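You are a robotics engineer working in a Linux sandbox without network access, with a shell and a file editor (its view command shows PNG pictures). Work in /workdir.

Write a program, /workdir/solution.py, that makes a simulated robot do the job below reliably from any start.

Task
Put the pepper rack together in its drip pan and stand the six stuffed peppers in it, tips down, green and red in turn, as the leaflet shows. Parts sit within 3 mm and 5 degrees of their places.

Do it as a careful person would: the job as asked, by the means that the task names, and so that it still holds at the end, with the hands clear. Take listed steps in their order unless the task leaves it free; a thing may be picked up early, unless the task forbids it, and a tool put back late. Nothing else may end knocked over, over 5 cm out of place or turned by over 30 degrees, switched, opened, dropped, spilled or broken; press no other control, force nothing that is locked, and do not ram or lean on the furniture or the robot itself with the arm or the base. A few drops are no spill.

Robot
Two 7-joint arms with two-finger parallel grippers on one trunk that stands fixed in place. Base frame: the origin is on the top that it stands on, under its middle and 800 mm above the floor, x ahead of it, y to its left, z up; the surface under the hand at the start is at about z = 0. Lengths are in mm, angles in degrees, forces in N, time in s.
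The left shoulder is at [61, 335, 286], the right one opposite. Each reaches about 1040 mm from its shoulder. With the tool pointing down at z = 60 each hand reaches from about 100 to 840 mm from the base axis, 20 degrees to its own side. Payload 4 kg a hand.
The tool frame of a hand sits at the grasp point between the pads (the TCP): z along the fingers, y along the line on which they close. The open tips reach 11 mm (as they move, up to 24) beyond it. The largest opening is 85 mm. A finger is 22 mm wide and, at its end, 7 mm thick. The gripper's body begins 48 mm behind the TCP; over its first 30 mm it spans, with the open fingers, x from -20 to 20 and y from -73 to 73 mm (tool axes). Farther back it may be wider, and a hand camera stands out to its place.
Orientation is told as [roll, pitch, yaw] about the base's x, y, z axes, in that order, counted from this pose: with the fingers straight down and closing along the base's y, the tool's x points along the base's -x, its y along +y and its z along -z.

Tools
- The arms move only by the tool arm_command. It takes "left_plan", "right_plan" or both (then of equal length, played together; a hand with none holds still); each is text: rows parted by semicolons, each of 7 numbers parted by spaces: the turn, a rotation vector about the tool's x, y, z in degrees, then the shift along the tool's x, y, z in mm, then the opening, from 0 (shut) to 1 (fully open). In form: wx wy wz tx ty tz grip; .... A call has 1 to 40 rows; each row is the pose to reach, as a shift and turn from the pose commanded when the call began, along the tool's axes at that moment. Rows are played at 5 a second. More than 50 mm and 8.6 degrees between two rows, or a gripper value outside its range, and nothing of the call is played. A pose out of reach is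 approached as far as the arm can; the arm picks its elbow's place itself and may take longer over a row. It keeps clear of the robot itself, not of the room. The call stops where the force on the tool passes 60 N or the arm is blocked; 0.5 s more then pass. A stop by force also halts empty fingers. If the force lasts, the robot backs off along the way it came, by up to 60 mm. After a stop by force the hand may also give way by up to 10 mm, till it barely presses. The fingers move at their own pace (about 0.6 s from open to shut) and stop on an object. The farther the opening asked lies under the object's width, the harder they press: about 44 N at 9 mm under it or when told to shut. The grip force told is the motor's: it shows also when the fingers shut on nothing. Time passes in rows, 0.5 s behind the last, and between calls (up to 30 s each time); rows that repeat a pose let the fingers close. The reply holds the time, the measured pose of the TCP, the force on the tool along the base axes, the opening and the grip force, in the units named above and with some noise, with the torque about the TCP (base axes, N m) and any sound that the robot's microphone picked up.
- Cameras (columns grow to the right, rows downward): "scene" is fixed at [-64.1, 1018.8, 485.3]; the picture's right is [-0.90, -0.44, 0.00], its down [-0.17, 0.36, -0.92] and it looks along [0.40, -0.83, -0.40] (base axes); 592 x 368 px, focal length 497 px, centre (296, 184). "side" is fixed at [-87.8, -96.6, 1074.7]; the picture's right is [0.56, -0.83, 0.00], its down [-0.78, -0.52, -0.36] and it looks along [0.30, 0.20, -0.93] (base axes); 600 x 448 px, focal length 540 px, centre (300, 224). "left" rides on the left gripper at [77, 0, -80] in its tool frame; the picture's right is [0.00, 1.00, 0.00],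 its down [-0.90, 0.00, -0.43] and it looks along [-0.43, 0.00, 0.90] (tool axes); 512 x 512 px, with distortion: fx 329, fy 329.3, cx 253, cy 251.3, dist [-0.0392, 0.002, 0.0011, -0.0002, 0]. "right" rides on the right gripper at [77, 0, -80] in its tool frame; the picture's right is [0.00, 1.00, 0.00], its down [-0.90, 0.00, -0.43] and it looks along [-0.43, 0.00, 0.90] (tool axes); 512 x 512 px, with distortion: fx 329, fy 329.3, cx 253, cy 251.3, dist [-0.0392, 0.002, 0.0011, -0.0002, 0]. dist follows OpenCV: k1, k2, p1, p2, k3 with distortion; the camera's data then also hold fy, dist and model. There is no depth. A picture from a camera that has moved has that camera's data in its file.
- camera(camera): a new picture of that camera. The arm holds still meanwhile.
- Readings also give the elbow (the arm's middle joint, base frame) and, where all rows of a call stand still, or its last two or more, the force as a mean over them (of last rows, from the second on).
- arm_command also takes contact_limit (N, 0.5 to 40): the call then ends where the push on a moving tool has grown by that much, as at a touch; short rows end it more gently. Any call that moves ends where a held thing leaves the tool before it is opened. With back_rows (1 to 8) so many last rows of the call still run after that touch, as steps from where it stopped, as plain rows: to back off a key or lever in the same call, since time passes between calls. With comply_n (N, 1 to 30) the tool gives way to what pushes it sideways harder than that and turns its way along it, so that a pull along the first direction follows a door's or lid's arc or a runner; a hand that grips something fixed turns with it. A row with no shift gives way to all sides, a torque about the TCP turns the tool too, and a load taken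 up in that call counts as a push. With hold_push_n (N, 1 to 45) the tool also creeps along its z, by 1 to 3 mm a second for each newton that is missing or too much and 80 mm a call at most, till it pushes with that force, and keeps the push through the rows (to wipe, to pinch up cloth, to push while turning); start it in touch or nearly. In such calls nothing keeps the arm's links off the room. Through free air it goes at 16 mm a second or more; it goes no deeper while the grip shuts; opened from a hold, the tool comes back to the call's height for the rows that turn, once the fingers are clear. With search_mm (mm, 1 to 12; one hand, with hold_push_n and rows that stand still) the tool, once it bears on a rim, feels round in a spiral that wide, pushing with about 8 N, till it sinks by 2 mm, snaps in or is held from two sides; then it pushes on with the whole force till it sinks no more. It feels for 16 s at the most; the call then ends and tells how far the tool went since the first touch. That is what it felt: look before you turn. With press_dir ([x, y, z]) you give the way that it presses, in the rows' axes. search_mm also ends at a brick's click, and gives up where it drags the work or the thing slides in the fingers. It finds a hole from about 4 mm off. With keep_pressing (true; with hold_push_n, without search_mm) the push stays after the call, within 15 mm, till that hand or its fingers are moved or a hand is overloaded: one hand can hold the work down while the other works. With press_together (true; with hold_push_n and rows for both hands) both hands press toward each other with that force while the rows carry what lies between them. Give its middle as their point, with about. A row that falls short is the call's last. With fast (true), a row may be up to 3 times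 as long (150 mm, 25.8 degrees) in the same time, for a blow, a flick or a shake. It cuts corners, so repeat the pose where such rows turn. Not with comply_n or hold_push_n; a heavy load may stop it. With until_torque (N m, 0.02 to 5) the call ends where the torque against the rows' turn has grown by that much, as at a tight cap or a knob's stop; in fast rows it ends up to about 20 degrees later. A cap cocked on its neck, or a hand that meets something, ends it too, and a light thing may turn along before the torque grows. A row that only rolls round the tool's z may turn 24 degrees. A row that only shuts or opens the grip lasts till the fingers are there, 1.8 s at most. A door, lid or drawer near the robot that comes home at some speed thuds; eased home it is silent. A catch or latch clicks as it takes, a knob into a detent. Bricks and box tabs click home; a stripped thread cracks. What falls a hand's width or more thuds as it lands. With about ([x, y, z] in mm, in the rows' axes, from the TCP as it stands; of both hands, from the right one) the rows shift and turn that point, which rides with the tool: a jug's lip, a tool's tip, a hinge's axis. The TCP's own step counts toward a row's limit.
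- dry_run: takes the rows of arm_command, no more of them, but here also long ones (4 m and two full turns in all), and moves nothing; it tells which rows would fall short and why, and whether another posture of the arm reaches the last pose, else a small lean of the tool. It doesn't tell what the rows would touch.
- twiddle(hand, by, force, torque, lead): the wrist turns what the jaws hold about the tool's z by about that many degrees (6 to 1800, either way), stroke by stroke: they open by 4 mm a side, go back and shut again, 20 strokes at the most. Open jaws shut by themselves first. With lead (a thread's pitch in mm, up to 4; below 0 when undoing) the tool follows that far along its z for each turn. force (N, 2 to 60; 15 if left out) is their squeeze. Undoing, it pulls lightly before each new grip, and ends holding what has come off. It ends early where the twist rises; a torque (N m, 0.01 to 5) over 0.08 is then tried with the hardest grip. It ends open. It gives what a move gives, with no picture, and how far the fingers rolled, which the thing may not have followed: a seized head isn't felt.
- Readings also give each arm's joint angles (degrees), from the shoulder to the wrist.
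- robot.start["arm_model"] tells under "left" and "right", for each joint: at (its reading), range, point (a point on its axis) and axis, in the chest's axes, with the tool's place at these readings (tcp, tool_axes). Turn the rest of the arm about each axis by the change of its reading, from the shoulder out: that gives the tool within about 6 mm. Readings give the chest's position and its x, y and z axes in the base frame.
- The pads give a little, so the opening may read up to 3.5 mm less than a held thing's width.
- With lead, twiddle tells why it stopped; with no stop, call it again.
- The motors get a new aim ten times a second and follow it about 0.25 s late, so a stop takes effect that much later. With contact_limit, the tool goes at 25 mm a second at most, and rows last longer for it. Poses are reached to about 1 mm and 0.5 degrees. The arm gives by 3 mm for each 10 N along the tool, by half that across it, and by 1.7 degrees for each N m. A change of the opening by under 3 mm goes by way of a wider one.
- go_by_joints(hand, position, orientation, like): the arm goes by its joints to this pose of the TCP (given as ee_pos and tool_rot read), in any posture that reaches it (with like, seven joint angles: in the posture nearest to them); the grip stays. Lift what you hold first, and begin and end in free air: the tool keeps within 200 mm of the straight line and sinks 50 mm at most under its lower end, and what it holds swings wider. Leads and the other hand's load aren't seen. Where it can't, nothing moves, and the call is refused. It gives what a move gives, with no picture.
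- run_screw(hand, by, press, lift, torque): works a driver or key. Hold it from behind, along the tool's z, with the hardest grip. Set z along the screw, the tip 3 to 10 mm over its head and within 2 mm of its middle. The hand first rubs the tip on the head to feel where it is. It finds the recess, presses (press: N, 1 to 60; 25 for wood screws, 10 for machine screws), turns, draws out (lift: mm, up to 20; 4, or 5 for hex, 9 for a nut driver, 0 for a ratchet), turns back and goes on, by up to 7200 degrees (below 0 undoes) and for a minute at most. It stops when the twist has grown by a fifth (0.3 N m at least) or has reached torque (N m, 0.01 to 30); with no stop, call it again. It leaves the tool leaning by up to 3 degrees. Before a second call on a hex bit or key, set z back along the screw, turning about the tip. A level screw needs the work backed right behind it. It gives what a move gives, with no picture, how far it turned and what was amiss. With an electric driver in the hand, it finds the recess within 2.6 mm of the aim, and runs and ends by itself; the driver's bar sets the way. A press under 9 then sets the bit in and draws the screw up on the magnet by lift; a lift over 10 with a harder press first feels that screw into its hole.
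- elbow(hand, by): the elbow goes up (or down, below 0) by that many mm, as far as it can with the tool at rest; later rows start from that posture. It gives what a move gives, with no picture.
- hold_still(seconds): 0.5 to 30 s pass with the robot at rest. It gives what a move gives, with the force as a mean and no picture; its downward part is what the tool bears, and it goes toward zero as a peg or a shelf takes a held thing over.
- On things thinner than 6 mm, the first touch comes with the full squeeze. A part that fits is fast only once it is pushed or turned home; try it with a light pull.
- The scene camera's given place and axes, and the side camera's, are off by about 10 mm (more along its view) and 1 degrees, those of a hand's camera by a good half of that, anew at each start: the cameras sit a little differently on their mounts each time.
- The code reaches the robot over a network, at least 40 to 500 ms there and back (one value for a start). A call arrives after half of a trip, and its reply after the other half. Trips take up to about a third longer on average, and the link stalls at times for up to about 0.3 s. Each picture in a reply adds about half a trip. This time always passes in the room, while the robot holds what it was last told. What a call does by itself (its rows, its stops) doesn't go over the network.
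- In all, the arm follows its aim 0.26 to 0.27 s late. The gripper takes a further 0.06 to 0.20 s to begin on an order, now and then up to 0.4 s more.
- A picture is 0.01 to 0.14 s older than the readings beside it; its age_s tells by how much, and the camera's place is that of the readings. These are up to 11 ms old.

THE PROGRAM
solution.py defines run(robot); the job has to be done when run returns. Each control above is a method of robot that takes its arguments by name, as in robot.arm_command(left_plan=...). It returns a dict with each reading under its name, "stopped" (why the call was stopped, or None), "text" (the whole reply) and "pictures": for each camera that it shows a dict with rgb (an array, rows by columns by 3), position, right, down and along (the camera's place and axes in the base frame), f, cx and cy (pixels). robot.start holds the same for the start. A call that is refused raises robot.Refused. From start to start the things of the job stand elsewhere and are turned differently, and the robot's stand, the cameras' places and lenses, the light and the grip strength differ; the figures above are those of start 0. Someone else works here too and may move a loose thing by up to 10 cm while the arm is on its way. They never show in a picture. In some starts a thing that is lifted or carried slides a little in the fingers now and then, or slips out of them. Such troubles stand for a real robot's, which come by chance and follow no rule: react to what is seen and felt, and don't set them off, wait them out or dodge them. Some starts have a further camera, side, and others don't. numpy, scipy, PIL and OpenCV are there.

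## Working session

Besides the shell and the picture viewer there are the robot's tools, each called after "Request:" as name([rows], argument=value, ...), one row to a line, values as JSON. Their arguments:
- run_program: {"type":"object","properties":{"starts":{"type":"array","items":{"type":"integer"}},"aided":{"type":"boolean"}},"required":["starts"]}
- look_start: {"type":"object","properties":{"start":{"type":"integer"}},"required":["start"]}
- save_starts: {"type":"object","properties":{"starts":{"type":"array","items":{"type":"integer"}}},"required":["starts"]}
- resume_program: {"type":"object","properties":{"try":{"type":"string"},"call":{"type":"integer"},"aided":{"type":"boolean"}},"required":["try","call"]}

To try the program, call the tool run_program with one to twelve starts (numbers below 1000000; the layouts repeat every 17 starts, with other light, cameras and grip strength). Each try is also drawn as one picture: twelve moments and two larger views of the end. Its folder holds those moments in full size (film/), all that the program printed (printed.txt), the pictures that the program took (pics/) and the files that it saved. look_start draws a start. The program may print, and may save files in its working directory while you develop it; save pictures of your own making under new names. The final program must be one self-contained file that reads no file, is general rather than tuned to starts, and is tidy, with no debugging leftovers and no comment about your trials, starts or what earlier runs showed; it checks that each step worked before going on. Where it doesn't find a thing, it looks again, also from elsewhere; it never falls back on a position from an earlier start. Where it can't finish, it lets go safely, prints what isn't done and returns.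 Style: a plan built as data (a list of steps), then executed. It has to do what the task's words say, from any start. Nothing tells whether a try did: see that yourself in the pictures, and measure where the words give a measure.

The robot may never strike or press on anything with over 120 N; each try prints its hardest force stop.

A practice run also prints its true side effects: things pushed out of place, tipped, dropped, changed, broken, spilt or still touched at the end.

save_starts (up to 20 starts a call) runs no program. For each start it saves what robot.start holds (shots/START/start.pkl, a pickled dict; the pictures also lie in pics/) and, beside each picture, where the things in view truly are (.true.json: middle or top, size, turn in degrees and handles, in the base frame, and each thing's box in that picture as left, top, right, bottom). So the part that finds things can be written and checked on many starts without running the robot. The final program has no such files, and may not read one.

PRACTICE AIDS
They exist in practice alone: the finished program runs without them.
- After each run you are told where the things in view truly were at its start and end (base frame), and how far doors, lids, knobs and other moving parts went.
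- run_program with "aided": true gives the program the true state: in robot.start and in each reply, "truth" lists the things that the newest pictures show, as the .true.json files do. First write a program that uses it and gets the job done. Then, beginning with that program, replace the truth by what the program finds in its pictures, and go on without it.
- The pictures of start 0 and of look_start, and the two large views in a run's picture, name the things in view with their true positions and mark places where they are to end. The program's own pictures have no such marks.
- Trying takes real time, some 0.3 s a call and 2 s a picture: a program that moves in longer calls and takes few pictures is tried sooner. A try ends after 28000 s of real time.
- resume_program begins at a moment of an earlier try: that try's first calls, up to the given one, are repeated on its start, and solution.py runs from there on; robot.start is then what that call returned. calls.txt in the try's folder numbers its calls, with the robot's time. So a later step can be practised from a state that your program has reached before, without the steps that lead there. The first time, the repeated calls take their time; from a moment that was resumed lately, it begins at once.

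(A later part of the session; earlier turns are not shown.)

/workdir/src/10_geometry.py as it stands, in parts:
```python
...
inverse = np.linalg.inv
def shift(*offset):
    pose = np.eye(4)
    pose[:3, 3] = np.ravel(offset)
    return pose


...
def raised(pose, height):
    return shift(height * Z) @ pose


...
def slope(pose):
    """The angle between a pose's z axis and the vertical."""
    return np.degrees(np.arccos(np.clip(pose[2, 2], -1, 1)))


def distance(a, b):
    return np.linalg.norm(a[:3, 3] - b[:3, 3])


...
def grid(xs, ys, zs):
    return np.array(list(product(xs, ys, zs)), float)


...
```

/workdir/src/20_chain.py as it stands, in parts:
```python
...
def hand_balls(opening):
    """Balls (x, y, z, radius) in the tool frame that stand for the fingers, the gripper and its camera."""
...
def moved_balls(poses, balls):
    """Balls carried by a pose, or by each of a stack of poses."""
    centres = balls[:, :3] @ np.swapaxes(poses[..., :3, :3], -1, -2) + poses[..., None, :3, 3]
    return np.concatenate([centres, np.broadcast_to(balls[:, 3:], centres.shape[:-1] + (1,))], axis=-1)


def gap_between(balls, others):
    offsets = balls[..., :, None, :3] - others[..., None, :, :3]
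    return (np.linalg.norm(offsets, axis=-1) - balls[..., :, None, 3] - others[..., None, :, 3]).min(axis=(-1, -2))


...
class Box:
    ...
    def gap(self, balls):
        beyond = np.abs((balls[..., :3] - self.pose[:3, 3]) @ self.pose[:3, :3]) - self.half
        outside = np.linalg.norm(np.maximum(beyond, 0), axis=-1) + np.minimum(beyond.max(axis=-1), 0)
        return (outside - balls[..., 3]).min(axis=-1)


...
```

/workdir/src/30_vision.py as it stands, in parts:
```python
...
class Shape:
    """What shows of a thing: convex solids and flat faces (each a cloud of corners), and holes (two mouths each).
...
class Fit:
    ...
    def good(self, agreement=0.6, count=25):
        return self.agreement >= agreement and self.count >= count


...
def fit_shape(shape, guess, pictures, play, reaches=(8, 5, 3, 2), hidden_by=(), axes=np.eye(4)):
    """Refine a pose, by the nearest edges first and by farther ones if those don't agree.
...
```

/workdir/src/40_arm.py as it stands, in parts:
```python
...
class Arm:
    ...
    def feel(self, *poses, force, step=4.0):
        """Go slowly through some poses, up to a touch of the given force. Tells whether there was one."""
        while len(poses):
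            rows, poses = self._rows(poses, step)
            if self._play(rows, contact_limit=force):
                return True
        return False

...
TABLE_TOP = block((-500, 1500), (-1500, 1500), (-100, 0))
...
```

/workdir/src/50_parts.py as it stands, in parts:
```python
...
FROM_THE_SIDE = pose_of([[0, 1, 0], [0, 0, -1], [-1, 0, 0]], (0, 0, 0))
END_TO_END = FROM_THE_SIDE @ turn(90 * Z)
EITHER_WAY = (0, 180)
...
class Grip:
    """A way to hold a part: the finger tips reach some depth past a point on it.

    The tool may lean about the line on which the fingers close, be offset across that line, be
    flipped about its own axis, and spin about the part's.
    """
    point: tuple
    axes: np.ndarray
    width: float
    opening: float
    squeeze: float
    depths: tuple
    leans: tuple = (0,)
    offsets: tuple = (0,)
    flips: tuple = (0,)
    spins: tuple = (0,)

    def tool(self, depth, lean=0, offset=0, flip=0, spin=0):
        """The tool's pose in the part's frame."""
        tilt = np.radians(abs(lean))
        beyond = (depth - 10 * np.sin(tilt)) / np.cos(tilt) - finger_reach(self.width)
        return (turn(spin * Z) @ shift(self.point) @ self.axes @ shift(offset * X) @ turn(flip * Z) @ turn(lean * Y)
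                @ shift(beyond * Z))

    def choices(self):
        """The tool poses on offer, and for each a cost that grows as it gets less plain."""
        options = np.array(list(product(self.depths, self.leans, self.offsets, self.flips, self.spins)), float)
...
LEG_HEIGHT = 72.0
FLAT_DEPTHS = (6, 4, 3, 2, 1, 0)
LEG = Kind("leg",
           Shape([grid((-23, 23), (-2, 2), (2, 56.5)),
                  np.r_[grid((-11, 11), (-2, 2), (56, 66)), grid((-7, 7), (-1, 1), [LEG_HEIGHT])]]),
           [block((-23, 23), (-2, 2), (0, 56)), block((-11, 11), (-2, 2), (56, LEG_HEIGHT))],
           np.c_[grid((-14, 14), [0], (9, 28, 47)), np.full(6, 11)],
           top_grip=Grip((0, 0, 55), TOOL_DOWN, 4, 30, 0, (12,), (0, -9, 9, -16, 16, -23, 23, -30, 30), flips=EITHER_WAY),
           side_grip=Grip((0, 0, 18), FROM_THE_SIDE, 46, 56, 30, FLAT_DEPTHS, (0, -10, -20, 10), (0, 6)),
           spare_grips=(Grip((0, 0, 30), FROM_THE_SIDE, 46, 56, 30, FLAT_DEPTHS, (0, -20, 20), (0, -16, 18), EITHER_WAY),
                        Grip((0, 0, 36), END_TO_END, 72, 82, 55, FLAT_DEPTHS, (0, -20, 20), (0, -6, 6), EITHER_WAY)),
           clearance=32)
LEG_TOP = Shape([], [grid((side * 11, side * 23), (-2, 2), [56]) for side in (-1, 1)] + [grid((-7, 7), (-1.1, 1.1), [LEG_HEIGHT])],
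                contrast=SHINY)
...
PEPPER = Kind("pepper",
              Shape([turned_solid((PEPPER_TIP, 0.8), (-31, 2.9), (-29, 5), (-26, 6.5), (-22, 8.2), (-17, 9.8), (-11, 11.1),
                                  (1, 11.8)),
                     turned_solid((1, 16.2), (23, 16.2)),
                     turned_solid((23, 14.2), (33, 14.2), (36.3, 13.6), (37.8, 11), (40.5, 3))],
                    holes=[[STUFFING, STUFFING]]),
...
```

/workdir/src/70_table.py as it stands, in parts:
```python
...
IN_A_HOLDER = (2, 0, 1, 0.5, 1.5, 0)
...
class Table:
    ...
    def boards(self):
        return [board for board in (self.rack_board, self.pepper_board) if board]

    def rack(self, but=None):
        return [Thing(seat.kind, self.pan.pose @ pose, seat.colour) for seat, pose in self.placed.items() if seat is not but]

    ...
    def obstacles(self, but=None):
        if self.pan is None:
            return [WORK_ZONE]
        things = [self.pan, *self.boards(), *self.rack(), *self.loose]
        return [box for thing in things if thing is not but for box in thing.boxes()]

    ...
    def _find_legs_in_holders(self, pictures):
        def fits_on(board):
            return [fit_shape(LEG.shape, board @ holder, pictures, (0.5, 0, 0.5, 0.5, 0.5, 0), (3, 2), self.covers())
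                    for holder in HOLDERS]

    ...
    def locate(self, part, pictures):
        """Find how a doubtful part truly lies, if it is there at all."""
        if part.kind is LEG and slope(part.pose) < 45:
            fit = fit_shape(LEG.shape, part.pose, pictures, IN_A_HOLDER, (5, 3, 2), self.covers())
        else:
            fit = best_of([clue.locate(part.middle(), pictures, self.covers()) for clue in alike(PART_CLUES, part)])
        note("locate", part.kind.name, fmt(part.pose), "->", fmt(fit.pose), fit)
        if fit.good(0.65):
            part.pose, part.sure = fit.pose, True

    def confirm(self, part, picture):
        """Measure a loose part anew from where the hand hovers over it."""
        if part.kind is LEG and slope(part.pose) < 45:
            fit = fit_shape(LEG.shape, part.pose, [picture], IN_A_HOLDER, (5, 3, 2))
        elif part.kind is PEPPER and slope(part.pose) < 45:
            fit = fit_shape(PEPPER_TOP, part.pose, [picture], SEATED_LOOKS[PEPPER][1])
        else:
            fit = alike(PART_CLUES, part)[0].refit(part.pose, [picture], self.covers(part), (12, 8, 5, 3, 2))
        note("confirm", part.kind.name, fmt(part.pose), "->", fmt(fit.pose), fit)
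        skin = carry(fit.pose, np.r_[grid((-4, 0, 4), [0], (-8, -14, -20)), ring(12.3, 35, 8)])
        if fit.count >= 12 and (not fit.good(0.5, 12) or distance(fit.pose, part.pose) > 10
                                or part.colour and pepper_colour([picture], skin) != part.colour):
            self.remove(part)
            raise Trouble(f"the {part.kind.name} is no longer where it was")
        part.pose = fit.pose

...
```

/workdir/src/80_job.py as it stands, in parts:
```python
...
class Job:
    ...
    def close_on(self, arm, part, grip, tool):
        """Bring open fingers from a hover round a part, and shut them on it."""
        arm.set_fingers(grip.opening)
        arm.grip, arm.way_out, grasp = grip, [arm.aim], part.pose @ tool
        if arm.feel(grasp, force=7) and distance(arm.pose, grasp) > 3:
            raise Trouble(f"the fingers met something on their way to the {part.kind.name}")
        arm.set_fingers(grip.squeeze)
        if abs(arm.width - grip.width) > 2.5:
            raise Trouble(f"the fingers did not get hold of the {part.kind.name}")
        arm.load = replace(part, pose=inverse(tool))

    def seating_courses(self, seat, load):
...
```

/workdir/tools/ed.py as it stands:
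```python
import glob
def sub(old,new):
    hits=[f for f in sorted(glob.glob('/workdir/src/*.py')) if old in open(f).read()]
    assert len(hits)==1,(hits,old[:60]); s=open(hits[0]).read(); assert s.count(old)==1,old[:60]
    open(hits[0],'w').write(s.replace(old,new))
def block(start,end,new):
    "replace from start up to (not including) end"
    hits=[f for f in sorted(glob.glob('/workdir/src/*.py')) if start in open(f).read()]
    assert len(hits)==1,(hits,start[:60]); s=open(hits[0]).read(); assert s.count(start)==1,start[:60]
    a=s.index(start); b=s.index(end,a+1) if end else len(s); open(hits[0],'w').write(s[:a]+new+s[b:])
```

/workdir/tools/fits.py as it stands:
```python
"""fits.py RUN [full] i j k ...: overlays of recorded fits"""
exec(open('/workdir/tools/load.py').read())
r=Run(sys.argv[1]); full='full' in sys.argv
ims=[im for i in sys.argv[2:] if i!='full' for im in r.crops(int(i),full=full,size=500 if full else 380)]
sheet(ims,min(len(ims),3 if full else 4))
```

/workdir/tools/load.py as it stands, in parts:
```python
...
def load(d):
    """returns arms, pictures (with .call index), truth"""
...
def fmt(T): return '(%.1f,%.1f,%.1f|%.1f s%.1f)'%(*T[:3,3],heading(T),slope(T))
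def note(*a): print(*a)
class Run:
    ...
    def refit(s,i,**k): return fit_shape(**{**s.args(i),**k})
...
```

```bash
cd /workdir; awk '/== stand leg 1/{c++} c>=1' runs/018_start41/trace.txt | grep -v 'pic \|^found \(green\|red\|  *plate\)\|^confirm pan\|^measure plate' | cut -c1-150 | sed 's/, /,/g; s/ F \[.*\] stopped/ stopped/; s/ F \[[^]]*\]  $//' | head -170
```

```text
== stand leg 1 in its socket
   [16] t57 left JOINTS [248.5,353.4,137.0] [-0.1,23.0,4.9] w 85.3 0.1
confirm leg (242.5,353.1,8.0|5.2 s0.0) -> (242.8,353.2,8.0|5.3 s0.2) 0.83/24 #50
   [19] t61 left rows3 [248.1,353.5,121.5] [-0.1,23.0,5.4] w 85.3 0.1
   [20] t63 left rows2 [248.2,353.5,121.6] [-0.1,23.0,5.4] w 30.0 0.1
   [21] t66 left rows12 feel [247.6,354.1,76.0] [-0.1,23.1,5.4] w 29.6 0.1
   [22] t68 left rows2 [247.7,354.0,76.1] [-0.1,23.0,5.4] w 3.9 33.0
   [23] t70 left rows7 [247.1,355.5,137.5] [-0.1,23.0,5.4] w 0.3 29.3 stopped in row 7 (left hand): the held thing left the tool
!! the leg slipped out of the left hand
   [24] t72 left rows2 [247.1,355.4,137.3] [-0.1,23.0,5.4] w 30.3 0.0
   [25] t74 left rows3 [248.0,354.4,136.3] [-0.1,23.0,5.4] w 30.3 0.1
   [26] t77 right rows8 [357.4,-210.4,376.0] [-0.1,5.6,-150.0] w 85.2 0.0
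   [28] t80 left rows2 [248.1,354.4,136.3] [-0.1,23.0,5.4] w 85.1 0.0
   [29] t84 left rows13 [348.6,84.5,380.2] [-0.1,15.2,29.8] w 85.1 0.1
   [31] t88 left rows12 [316.3,429.6,382.9] [0.0,15.6,60.0] w 85.1 0.0
holder True 0.62/24 #68
holder False 0.62/53 #69
found  leg (419.8,298.2,8.0|-84.6 s90.0) 0.55/66 #75
found  leg (646.6,246.3,8.0|-91.4 s90.0) 0.58/33 #77
found  leg (506.5,0.6,8.0|175.5 s90.0) 0.55/38 #73
   [33] t101 left rows13 [377.8,87.9,223.7] [0.0,12.5,70.0] w 85.1 0.0
measure leg (-0.0,-0.0,-0.0|0.0 s0.4) 0.29/31 #80
measure leg (0.0,-0.2,0.3|-0.0 s2.5) 0.27/33 #81
== stand leg 1 in its socket
   [35] t106 left rows13 [273.0,334.1,174.1] [-0.2,-11.4,150.1] w 85.1 0.0
   [37] t112 left rows14 [261.3,385.1,176.9] [0.1,-11.4,-120.0] w 85.1 0.0
locate leg (242.8,353.0,8.0|5.4 s0.0) -> (243.0,353.2,8.0|5.1 s0.1) 0.59/111 #82
   [39] t115 left rows7 [402.1,302.6,152.0] [0.1,-1.6,-149.9] w 85.1 0.0
   [41] t120 left rows14 [397.7,286.2,152.3] [-0.2,-1.5,120.1] w 85.1 0.0
locate leg (419.8,298.2,8.0|-84.6 s90.0) -> (419.7,298.2,6.7|-84.9 s90.9) 0.48/152 #92
   [43] t128 left rows15 [578.0,177.2,226.7] [0.1,-11.4,60.0] w 85.1 0.2
   [45] t132 left rows7 [505.7,19.2,150.8] [0.1,-1.7,59.8] w 85.1 0.1
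   [47] t137 left rows14 [518.4,23.8,152.2] [0.2,-1.5,149.6] w 85.1 0.2
locate leg (506.5,0.6,8.0|175.5 s90.0) -> (488.4,2.7,21.6|174.9 s108.9) 0.43/143 #102
   [49] t145 left rows17 [239.5,450.8,137.3] [0.0,-22.8,-174.4] w 85.1 0.0
confirm leg (233.4,452.6,8.0|5.4 s0.0) -> (233.5,453.2,8.0|5.6 s0.1) 0.91/54 #107
   [51] t148 left rows3 [239.8,452.5,121.9] [-0.1,-22.8,-174.4] w 85.1 0.0
   [52] t150 left rows2 [239.8,452.5,121.9] [0.0,-22.8,-174.4] w 29.8 0.1
   [53] t153 left rows12 feel [235.4,453.4,78.4] [-0.1,-23.4,-174.4] w 29.8 0.0
   [54] t155 left rows2 [235.4,453.4,78.2] [-0.1,-23.3,-174.4] w 3.9 33.1
   [55] t158 left rows7 [238.3,454.5,137.8] [-0.1,-23.3,-174.4] w 3.9 33.0
   [56] t163 left rows19 [495.0,54.5,104.2] [-0.2,-23.0,85.6] w 3.9 32.9
   [57] t172 right rows24 [339.8,72.8,171.9] [0.1,-44.3,-4.8] w 85.2 0.0
load leg [-0.1 -1.  -0.1  6.5 -0.   4.5] 0.95/107 #108
skew [-1.7  1.5]
   [60] t175 left rows3 [493.6,61.2,105.0] [-0.2,-22.0,85.6] w 3.9 32.9
   [61] t177 left rows3 [494.7,62.1,99.4] [0.3,-21.9,84.9] w 3.9 33.1
   [62] t180 left rows10 feel [495.6,59.8,76.5] [-0.3,-21.7,85.1] w 3.9 32.9
leg ends (-0.0,-0.5,-2.7|-0.2 s0.3)
   [63] t182 left rows2 [495.6,61.1,75.7] [-0.3,-22.2,85.1] w 30.3 0.1
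   [64] t184 left rows7 [494.4,60.9,136.1] [-0.3,-22.2,85.1] w 30.3 0.1
   [65] t186 left rows2 [494.2,61.0,136.4] [-0.3,-21.8,85.4] w 85.1 0.1
   [66] t192 right rows19 [360.6,-399.9,299.4] [-0.1,0.1,-90.0] w 85.2 0.0
   [67] t195 left rows7 [369.3,90.3,222.1] [0.2,12.2,100.4] w 85.1 0.1
measure leg (-0.5,-0.0,0.1|0.0 s0.3) 0.94/34 #112
measure leg (0.0,-0.0,0.0|0.0 s0.3) 0.26/31 #113
== stand leg 2 in its socket
!! no  leg is in sight
   [69] t198 right rows5 [427.1,-361.3,379.8] [-0.3,15.4,-89.9] w 85.2 0.0
   [71] t202 left rows8 [454.5,-19.6,378.8] [-0.1,15.4,119.9] w 85.1 0.1
   [73] t206 left rows11 [417.1,307.7,379.9] [-0.1,15.4,-179.8] w 85.1 0.1
holder False 0.43/28 #131
holder False 0.60/40 #132
found  leg (274.1,365.0,8.0|-93.0 s90.0) 0.56/57 #134
found  leg (226.2,254.7,8.0|-174.6 s90.0) 0.54/68 #139
found  leg (352.5,193.6,8.0|-94.3 s90.0) 0.49/74 #137
   [75] t218 left rows12 [369.7,90.9,222.5] [0.1,12.5,100.5] w 85.1 0.0
measure leg (-0.4,-0.0,0.1|-0.0 s0.5) 0.97/33 #143
measure leg (0.0,-0.0,0.0|0.0 s0.2) 0.26/31 #144
== stand leg 2 in its socket
   [77] t223 left rows9 [272.4,334.8,173.9] [-0.1,-11.7,150.3] w 85.1 0.0
   [79] t228 left rows14 [261.0,383.5,178.4] [-0.2,-11.4,-119.7] w 85.1 0.1
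locate leg (242.5,352.8,8.0|5.5 s0.0) -> (243.0,352.8,8.0|5.1 s0.9) 0.72/110 #145
   [81] t233 left rows10 [249.3,353.9,136.9] [0.8,-30.0,-175.2] w 85.1 0.0
confirm leg (243.0,352.8,8.0|5.1 s0.9) -> (243.1,353.2,8.0|5.9 s0.2) 0.94/49 #146
   [83] t235 left rows3 [248.4,354.0,121.3] [0.3,-30.0,-174.4] w 85.1 0.0
   [84] t238 left rows2 [248.6,354.0,121.4] [0.3,-29.9,-174.4] w 29.8 0.0
   [85] t241 left rows12 feel [250.5,354.0,76.7] [0.3,-30.1,-173.9] w 29.8 0.1
   [86] t243 left rows2 [250.6,354.2,76.9] [0.2,-30.0,-173.9] w 3.6 33.0
   [87] t245 left rows7 [252.0,353.8,137.5] [0.3,-30.0,-173.9] w 3.6 33.5
   [88] t248 left rows15 [288.6,272.7,126.9] [0.2,-30.6,146.9] w 0.1 29.5 stopped in row 7 (left hand): the held thing left the 
!! the leg slipped out of the left hand
   [89] t251 right rows6 [296.0,-389.4,382.2] [-0.3,15.4,-89.9] w 85.2 0.2
   [91] t254 left rows2 [288.4,273.5,126.9] [0.2,-30.6,147.1] w 85.2 0.1
   [92] t258 left rows13 [325.4,-49.9,382.0] [-0.1,15.3,120.3] w 85.2 0.1
   [94] t262 left rows10 [349.8,252.5,376.3] [0.2,5.8,150.4] w 85.2 0.0
holder False 0.29/28 #164
holder False 0.21/56 #165
found  leg (202.2,348.4,8.0|-71.7 s90.0) 0.85/65 #166
found  leg (226.0,254.7,8.0|-174.6 s90.0) 0.51/68 #169
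found  leg (73.2,212.3,8.0|84.6 s90.0) 0.44/68 #167
   [96] t274 left rows9 [368.9,91.0,221.4] [-0.2,12.5,100.3] w 85.2 0.0
measure leg (-0.4,-0.0,0.1|-0.0 s0.4) 0.94/33 #176
measure leg (0.0,-0.0,0.1|0.0 s0.4) 0.26/31 #177
== stand leg 2 in its socket
   [98] t279 left rows13 [231.3,337.9,182.5] [-0.2,-11.6,-179.7] w 85.2 0.1
   [100] t284 left rows14 [174.8,423.4,224.7] [0.0,-11.7,-89.6] w 85.2 0.1
locate leg (202.2,348.4,8.0|-71.7 s90.0) -> (199.4,345.3,13.5|-75.8 s98.8) 0.88/106 #180
   [102] t290 left rows7 [255.6,581.4,301.5] [0.1,-0.1,-90.1] w 85.2 0.1
   [103] t296 right rows27 [188.9,339.7,89.8] [-2.2,-11.5,-165.2] w 85.2 0.1
confirm leg (199.4,345.3,13.5|-75.8 s98.8) -> (199.8,345.1,13.5|-76.7 s98.8) 0.77/73 #190
   [105] t299 right rows3 [190.0,340.3,76.2] [-2.4,-11.5,-166.3] w 85.2 0.1
   [106] t301 right rows2 [190.0,340.4,76.5] [-2.5,-11.5,-166.3] w 56.0 0.1
   [107] t304 right rows12 feel [190.3,342.2,32.6] [-2.5,-11.5,-166.3] w 56.0 0.1
   [108] t306 right rows2 [190.3,342.6,33.8] [-2.5,-11.4,-166.3] w 30.0 0.0
!! the fingers did not get hold of the leg
   [109] t308 right rows2 [190.3,341.6,33.4] [-2.4,-11.4,-166.3] w 55.8 0.1
   [110] t310 right rows5 [189.3,342.3,77.4] [-2.4,-11.4,-166.3] w 55.8 0.0
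   [111] t312 right rows2 [189.4,342.3,77.3] [-2.4,-11.4,-166.3] w 85.5 0.1
   [112] t318 right rows20 [415.0,-199.8,378.3] [-0.1,15.4,120.4] w 85.5 0.1
   [114] t324 left rows18 [442.6,116.3,382.6] [-0.1,15.5,150.1] w 85.2 0.1
   [116] t328 left rows11 [410.2,444.6,381.6] [0.0,15.3,-150.0] w 85.2 0.1
holder False 0.59/51 #208
holder False 0.49/55 #209
found  leg (193.7,356.3,8.0|-63.1 s90.0) 0.70/66 #210
found  leg (352.5,192.1,8.0|-95.0 s90.0) 0.48/92 #212
found  leg (183.0,458.5,8.0|93.1 s90.0) 0.49/69 #217
   [118] t341 left rows16 [369.3,92.0,221.1] [0.1,12.4,100.5] w 85.2 0.0
measure leg (-0.4,-0.1,0.1|0.0 s0.3) 0.97/34 #220
measure leg (0.0,-0.0,0.0|0.0 s0.2) 0.26/31 #221
== stand leg 2 in its socket
   [120] t346 left rows12 [266.0,436.5,176.0] [-0.2,-11.4,150.1] w 85.2 0.1
   [122] t351 left rows14 [250.3,484.4,176.2] [0.1,-11.6,-119.9] w 85.2 0.0
locate leg (233.6,452.8,8.0|5.4 s0.0) -> (233.3,454.7,8.0|5.1 s0.8) 0.40/111 #222
   [124] t355 left rows6 [272.2,372.0,174.2] [0.0,-11.8,-149.9] w 85.2 0.1
   [126] t360 left rows14 [260.8,321.4,175.6] [0.0,-11.7,120.2] w 85.2 0.1
locate leg (243.0,353.2,8.0|5.4 s0.0) -> (243.4,352.7,8.0|5.3 s3.2) 0.37/112 #223
   [128] t364 left rows5 [211.2,269.7,225.8] [0.0,-11.7,120.2] w 85.2 0.1
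   [130] t369 left rows14 [241.5,387.2,224.4] [0.2,-11.5,-149.9] w 85.2 0.1
locate leg (193.7,356.3,8.0|-63.1 s90.0) -> (190.8,354.9,10.9|-64.2 s96.4) 0.94/100 #224
!! the fingers find no room round the leg
   [132] t374 right rows5 [367.1,-280.1,382.5] [-0.3,15.3,119.9] w 85.5 0.0
   [134] t379 left rows15 [395.0,39.8,378.0] [-0.2,15.4,119.9] w 85.2 0.1
   [136] t383 left rows11 [361.3,378.6,380.0] [0.1,15.2,150.1] w 85.2 0.1
holder False 0.50/36 #253
holder False 0.49/49 #254
found  leg (192.3,355.7,8.0|-62.2 s90.0) 0.71/68 #255
found  leg (226.1,254.9,8.0|-174.8 s90.0) 0.49/72 #260
found  leg (461.5,-325.7,8.0|-71.9 s90.0) 0.53/40 #261
   [138] t398 left rows13 [378.5,92.8,220.1] [-0.1,12.3,70.3] w 85.2 0.0
measure leg (-0.4,-0.0,0.1|-0.0 s0.4) 1.00/31 #265
measure leg (0.1,-0.1,0.3|-0.0 s2.3) 0.26/34 #266
== stand leg 2 in its socket
   [140] t404 left rows13 [265.4,433.9,174.6] [0.1,-11.6,150.0] w 85.2 0.0
   [142] t409 left rows14 [251.3,484.4,177.1] [0.0,-11.6,-120.1] w 85.2 0.1
locate leg (233.5,452.6,8.0|5.4 s0.0) -> (233.7,450.6,8.0|5.3 s2.6) 0.38/110 #267
   [144] t412 left rows5 [261.1,383.7,175.2] [0.0,-11.6,-120.1] w 85.2 0.1
   [146] t418 left rows14 [273.2,334.0,176.6] [0.2,-11.5,149.9] w 85.2 0.3
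locate leg (242.9,353.0,8.0|5.4 s0.0) -> (243.0,350.7,8.0|5.5 s3.1) 0.47/110 #268
   [148] t421 left rows4 [240.6,298.5,222.5] [0.0,-11.6,150.0] w 85.2 0.0
   [150] t426 left rows14 [209.3,415.1,225.0] [0.1,-11.5,-120.1] w 85.2 0.0
locate leg (192.3,355.7,8.0|-62.2 s90.0) -> (190.2,354.7,11.6|-64.0 s97.8) 0.90/96 #275
!! the fingers find no room round the leg
   [152] t432 left rows7 [359.4,402.1,300.2] [0.0,0.0,-134.9] w 85.2 0.0
   [153] t435 right rows6 [361.9,-398.9,300.0] [0.1,0.1,135.0] w 85.5 0.0
```

```bash
cd /workdir; python3 tools/fits.py 018_start41 180 190 224 82 145; python3 - <<'EOF'
import pickle
st,log=pickle.load(open('/workdir/runs/018_start41/log.pkl','rb'))
last=None
for i,(n,k,r) in enumerate(log):
    if isinstance(r,str): continue
    v=[t for t in r.get('truth',[]) if t['name']=='rack leg' and t['centre'][0]<400 and t['centre'][2]<30]
    if v and str(v[0]['centre'])!=last: print(i+1,v[0]); last=str(v[0]['centre'])
EOF
```

```text
88 {'name': 'rack leg', 'centre': [164.0, 337.0, 6.0], 'size': [4.0, 46.0, 72.0], 'yaw': -175.0, 'tilt': 98, 'foot_top_z': [-1.0, 13.0]}
108 {'name': 'rack leg', 'centre': [158.0, 338.0, 6.0], 'size': [4.0, 46.0, 72.0], 'yaw': -179.0, 'tilt': 96, 'foot_top_z': [-1.0, 13.0]}
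```

View /workdir/view/a.png

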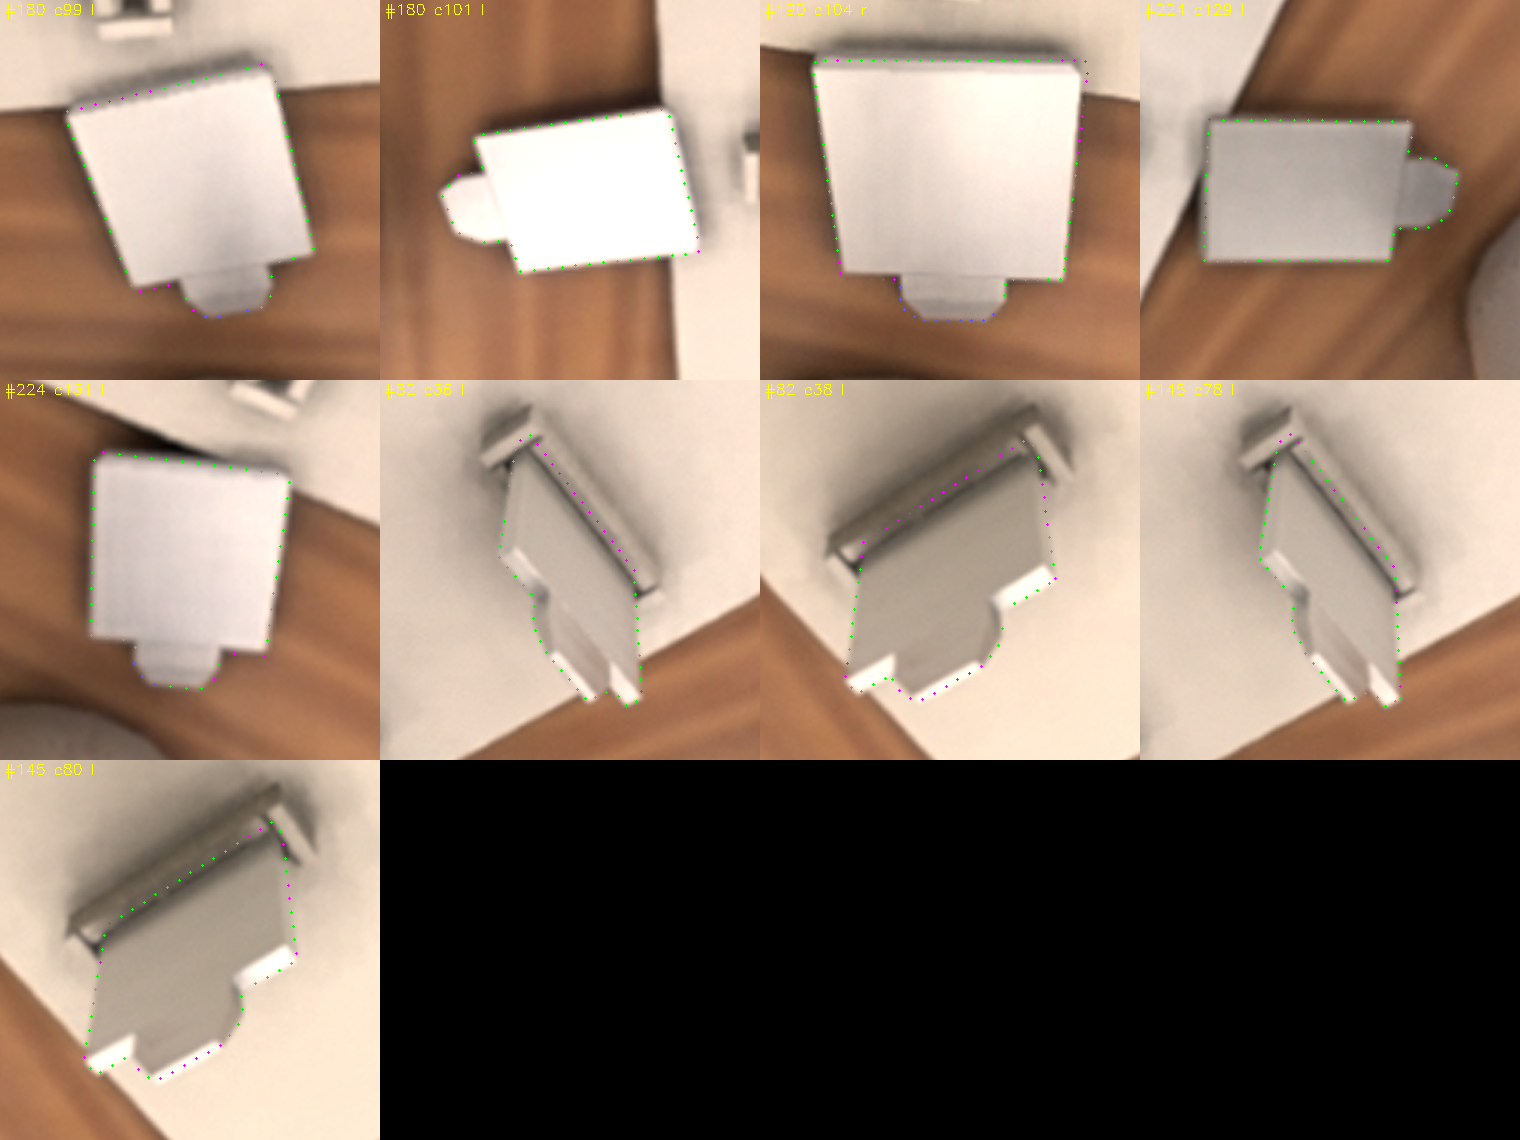

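```bash
cd /workdir; cat > /tmp/e.py <<'EOF'
exec(open('tools/ed.py').read())
sub('''    flipped about its own axis, and spin about the part's.
''','''    flipped about its own axis, and spin about the part's. Round a thin part the tips feel a little
    farther, for whatever it lies on.
''')
sub('''    spins: tuple = (0,)

''','''    spins: tuple = (0,)
    farther: float = 0.0

''')
sub('FLAT_DEPTHS = (6, 4, 3, 2, 1, 0)','FLAT_DEPTHS = (6, 4, 2.5, 1.5, 1, 0.3)')
block('''           side_grip=Grip((0, 0, 18), FROM_THE_SIDE''','''           clearance=32)''','''           side_grip=Grip((0, 0, 28), FROM_THE_SIDE, 46, 55, 30, FLAT_DEPTHS, (0, -10, -20, 10), (0, 6, -6, 12, -12, 18), farther=4),
           spare_grips=(Grip((0, 0, 30), FROM_THE_SIDE, 46, 52, 30, FLAT_DEPTHS, (0, -20, 20), (0, -12, -22, 12, 24),
                             EITHER_WAY, (0, -12, 12), 4),
                        Grip((0, 0, 36), END_TO_END, 72, 80, 55, FLAT_DEPTHS, (0, -20, 20), (0, -6, 6), EITHER_WAY, farther=4)),
''')
sub('''LEG_TOP = Shape(''','''STANDING_LEG = replace(LEG.shape, shown=lambda points, eye: points[:, 2] > 14)
LEG_TOP = Shape(''')
sub('fit_shape(LEG.shape, board @ holder,','fit_shape(STANDING_LEG, board @ holder,')
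sub('fit_shape(LEG.shape, part.pose, pictures, IN_A_HOLDER','fit_shape(STANDING_LEG, part.pose, pictures, IN_A_HOLDER')
sub('fit_shape(LEG.shape, part.pose, [picture], IN_A_HOLDER','fit_shape(STANDING_LEG, part.pose, [picture], IN_A_HOLDER')
sub('''        if fit.good(0.65):
            part.pose, part.sure = fit.pose, True
''','''        if fit.good(0.65):
            part.pose, part.sure = fit.pose, True
            if part.kind is LEG and slope(part.pose) > 45:
                self._settle(part)

    def _settle(self, leg):
        """Correct the height of a lying leg, which pictures tell only roughly, so that it rests on what is under it."""
        inside = np.r_[grid(np.linspace(-21, 21, 15), [0], np.linspace(2, 54, 18)), grid((-8, 0, 8), [0], (58, 62, 66))]
        lifts = np.arange(-5, 5.1, 0.2)
        balls = moved_balls(np.array([raised(leg.pose, lift) for lift in lifts]), np.c_[inside, np.full(len(inside), 2)])
        gaps = np.min([box.gap(balls) for box in (TABLE_TOP, *self.obstacles(leg))], axis=0)
        leg.pose = raised(leg.pose, lifts[np.argmin(np.abs(gaps) + 0.1 * np.abs(lifts))])
        note("settled", fmt(leg.pose))
''')
sub('''        if arm.feel(grasp, force=7) and distance(arm.pose, grasp) > 3:
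''','''        touched = arm.feel(grasp @ shift(grip.farther * Z), force=5 if grip.farther else 7)
        miss = (inverse(grasp) @ arm.pose)[:3, 3]
        if touched and miss[2] < -3:
''')
sub('''        arm.load = replace(part, pose=inverse(tool))
''','''        arm.load = replace(part, pose=inverse(tool @ shift(miss * (X + Z))))
''')
sub('''        things = [self.pan, *self.boards(), *self.rack(), *self.loose]
''','''        things = [self.pan, *self.boards(), *self.rack(), *(part for part in self.loose if part.sure or part.kind is not LEG)]
''')
EOF
python3 /tmp/e.py; cat > tools/t.py <<'EOF'
exec(open('tools/load.py').read())
for kind in (LEG,PEPPER):
    g,t=kind.side_grip,kind.top_grip
    for lean in g.leans:
        print(kind.name,lean,[round(min(float(gap_between(moved_balls(g.tool(g.depths[0],lean,o),hand_balls(g.opening)),moved_balls(t.tool(t.depths[0],flip=f),hand_balls(t.opening)))) for f in (0,180)),1) for o in g.offsets])
r=Run('018_start41')
for i in (21,22,48,49,68,69,131,132,164,165,208,209,253,254,50,82,107,145,146,222,223,267,268):
    f=r.F[i]; q=r.refit(i,shape=STANDING_LEG); print(i,f['shape'],'%.2f/%d -> %.2f/%d'%(f['agreement'],f['count'],q.agreement,q.count),fmt(q.pose))
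EOF
python3 tools/t.py
```

```text
leg 0 [19.5, 22.5, 17.5, 26.3, 16.8, 30.6]
leg -10 [21.1, 24.5, 18.7, 28.6, 17.5, 33.1]
leg -20 [22.2, 25.9, 19.2, 29.8, 17.4, 34.1]
leg 10 [18.1, 20.4, 16.9, 23.1, 15.1, 26.4]
pepper 0 [17.0]
pepper -10 [22.1]
pepper -18 [25.7]
pepper -26 [27.8]
pepper -33 [28.8]
pepper 10 [13.7]
21 LEG 0.52/27 -> 0.38/16 (228.0,454.4,8.0|4.9 s0.3)
22 LEG 0.28/29 -> 0.20/10 (236.7,355.2,8.0|4.8 s0.1)
48 LEG 0.74/27 -> 0.62/16 (233.3,452.5,8.0|5.2 s0.1)
49 LEG 0.74/27 -> 0.90/10 (242.5,353.2,8.0|5.2 s0.1)
68 LEG 0.62/24 -> 0.79/14 (233.5,452.5,8.0|5.3 s0.0)
69 LEG 0.62/53 -> 0.77/31 (243.0,353.0,8.0|5.4 s0.1)
131 LEG 0.43/28 -> 0.56/18 (232.9,452.4,8.0|5.5 s0.0)
132 LEG 0.60/40 -> 0.89/19 (242.4,352.9,8.0|5.5 s0.1)
164 LEG 0.29/28 -> 0.17/18 (233.7,452.2,8.0|5.3 s0.0)
165 LEG 0.21/56 -> 0.14/35 (243.0,352.7,8.0|5.3 s0.0)
208 LEG 0.59/51 -> 0.45/31 (233.6,452.8,8.0|5.4 s0.0)
209 LEG 0.49/55 -> 0.29/35 (242.9,353.3,8.0|5.4 s0.1)
253 LEG 0.50/36 -> 0.41/17 (233.5,452.4,8.0|5.4 s0.2)
254 LEG 0.49/49 -> 0.27/33 (242.8,352.9,8.0|5.4 s0.1)
50 LEG 0.83/24 -> 0.86/22 (242.7,353.2,8.0|5.1 s0.1)
82 LEG 0.59/111 -> 0.78/72 (243.0,353.2,8.0|5.1 s0.1)
107 LEG 0.91/54 -> 1.00/24 (233.3,453.4,8.0|5.5 s0.2)
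145 LEG 0.72/110 -> 0.77/71 (243.0,353.5,8.0|5.2 s0.1)
146 LEG 0.94/49 -> 1.00/40 (243.0,353.5,8.0|5.3 s0.0)
222 LEG 0.40/111 -> 0.19/72 (233.5,452.3,8.0|5.6 s1.3)
223 LEG 0.37/112 -> 0.14/73 (243.1,353.9,8.0|4.9 s0.8)
267 LEG 0.38/110 -> 0.17/71 (233.4,452.4,8.0|5.3 s0.8)
268 LEG 0.47/110 -> 0.28/74 (242.8,352.6,8.0|5.7 s0.8)
```

```bash
cd /workdir; ls; ls tools runs; wc -l src/*; cat tools/build.py tools/dev.py tools/rec.py tools/short.py tools/skew.py
```

```text
pics
runs
shots
solution.py
src
src_bak_2005
start0
tools
view
runs:
002_start0
004_start0
005_start0
006_start0
007_start0
007_start4
008_start24
008_start25
008_start27
008_start29
008_start30
008_start31
009_start0
010_start0
010_start3
011_start0
011_start3
012_start0
012_start24
012_start3
012_start4
013_start40
013_start41
013_start42
013_start43
013_start44
013_start45
013_start46
013_start47
014_start41
015_start41
016_start24
016_start41
016_start44
016_start46
016_start47
017_start41
017_start44
017_start48
017_start49
017_start50
017_start51
018_start41
018_start49
018_start50
018_start51
018_start52
018_start53

tools:
build.py
bundle.py
chk.py
collect.py
dev.py
ed.py
errs.py
explore_lib.py
fit_pan.py
fit_pan2.py
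fit_pan3.py
fits.py
held.py
kin0.py
load.py
mont.py
rec.py
short.py
skew.py
t.py
tr.sh
truth_table.py
vis0.py
  104 src/10_geometry.py
  119 src/20_chain.py
  257 src/30_vision.py
  262 src/40_arm.py
  205 src/50_parts.py
  229 src/60_search.py
  222 src/70_table.py
  381 src/80_job.py
   55 src/90_plan.py
 1834 total
"""build.py [dev tail files...]: concatenate src into solution.py, with an optional dev tail."""
import sys,glob
s=''.join(open(f).read() for f in sorted(glob.glob('/workdir/src/*.py')))
for f in sys.argv[1:]: s+='\n\n'+open(f).read()
open('/workdir/solution.py','w').write(s)
compile(s,'solution.py','exec'); print(len(s.splitlines()),'lines')
def fmt(T): return '(%.1f,%.1f,%.1f|%.1f s%.1f)'%(*T[:3,3],heading(T),slope(T))
FITS = []
_fit_shape, _look = fit_shape, Arm.look
def _dev_look(self):
    p = _look(self); p.call = len(self.robot.log); return p
Arm.look = _dev_look
def fit_shape(shape, guess, pictures, play, reaches=(8, 5, 3, 2), hidden_by=(), axes=np.eye(4)):
    f = _fit_shape(shape, guess, pictures, play, reaches, hidden_by, axes)
    name = next((k for k, v in globals().items() if v is shape or getattr(v, 'shape', None) is shape), '?')
    FITS.append(dict(shape=name, guess=guess, calls=[p.call for p in pictures], mounts=[p.arm.mount for p in pictures], play=play, reaches=reaches, hidden_by=list(hidden_by), axes=axes, pose=f.pose, agreement=f.agreement, count=f.count))
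    f.index = len(FITS) - 1
    return f
_note = note
def note(*a): _note(*[round(x, 2) if isinstance(x, float) else '%.2f/%d #%d' % (x.agreement, x.count, x.index) if isinstance(x, Fit) else x for x in a])
_run = recorded(run)
def run(robot):
    _run(robot); pickle.dump(FITS, open('fits.pkl', 'wb'))
STATES = []
_travel = Planner.travel
def _dev_travel(self, courses, extra_costs=0.0):
    try: return _travel(self, courses, extra_costs)
    except NoWay:
        note('noway', self.arm.name, len(STATES), 'finite', int(np.isfinite(self.rate(courses)[0] + extra_costs).sum()), 'of', len(courses))
        STATES.append(dict(name=self.arm.name, call=len(self.arm.robot.log), courses=np.array(courses), extra=extra_costs, hand=self.hand, load=self.load, others=self.others,
                           furniture=[(b.pose, b.half) for b in self.furniture], things=[(b.pose, b.half) for b in self.things]))
        pickle.dump(STATES, open('noway.pkl', 'wb')); raise
Planner.travel = _dev_travel
# ---- dev: record calls
import pickle, time, traceback, zlib
np.set_printoptions(precision=1, suppress=True, linewidth=200)
TRACE = []
def note(*a): TRACE.append(' '.join(str(x) for x in a))
class Rec:
    def __init__(s, robot):
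        s.r = robot; s.start = robot.start; s.Refused = robot.Refused; s.log = []; s.t = 0
    def __getattr__(s, n):
        f = getattr(s.r, n)
        def g(**k):
            try: r = f(**k)
            except s.Refused as e:
                s.log.append((n, k, str(e))); note('   [%d] REFUSED' % len(s.log), n, e); raise
            s.log.append((n, k, r)); s.t = r.get('time_s', s.t)
            h = k.get('hand') or k.get('camera') or ('left' if 'left_plan' in k else 'right')
            if n == 'camera': note('   [%d] pic %s' % (len(s.log), h))
            elif n != 'hold_still':
                extra = [(a, b) for a, b in r.items() if not a.startswith(('left_', 'right_', 'chest', 'left joints allow', 'right joints allow')) and a not in ('text', 'pictures', 'stopped', 'time_s', 'truth')]
                note('   [%d] t%.0f %s %s%s' % (len(s.log), s.t, h, 'JOINTS' if n == 'go_by_joints' else 'rows%d' % (k[h + '_plan'].count(';') + 1), ' feel' if 'contact_limit' in k else ''),
                      r[h + '_ee_pos'], r[h + '_tool_rot'], 'w', r[h + '_width'], r[h + '_finger_force'], 'F', r[h + '_ft_force'], (r['stopped'] or '')[:110], extra or '')
            return r
        return g
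    def save(s):
        pickle.dump((s.start, s.log), open('log.pkl', 'wb')); open('trace.txt', 'w').write('\n'.join(TRACE) + '\n')
def recorded(fn):
    def run(robot):
        rec = Rec(robot)
        try: fn(rec)
        except Exception: print(traceback.format_exc())
        rec.save()
    return run
PLAN[5:11] = []
# dev: offset errors when seating legs and the plate
import random
_come, _feel, _jig = Arm.come_down, Arm.feel, Arm.work_in
def _dev_come(self, goal, height):
    rng = random.Random(int(abs(self.pose[0, 3]) * 1000)); a = rng.uniform(0, 6.28)
    self.skew = shift(2.3 * np.cos(a), 2.3 * np.sin(a), 0); note('skew', self.skew[:2, 3])
    _come(self, self.skew @ goal, height)
def _dev_feel(self, *poses, **k):
    s = getattr(self, 'skew', None); self.skew2, self.skew = s, None
    return _feel(self, *([s @ p for p in poses] if s is not None else poses), **k)
def _dev_jig(self, goal, offsets, push):
    return _jig(self, between(np.eye(4), self.skew2, 0.5) @ goal, offsets, push)
Arm.come_down, Arm.feel, Arm.work_in = _dev_come, _dev_feel, _dev_jig
```

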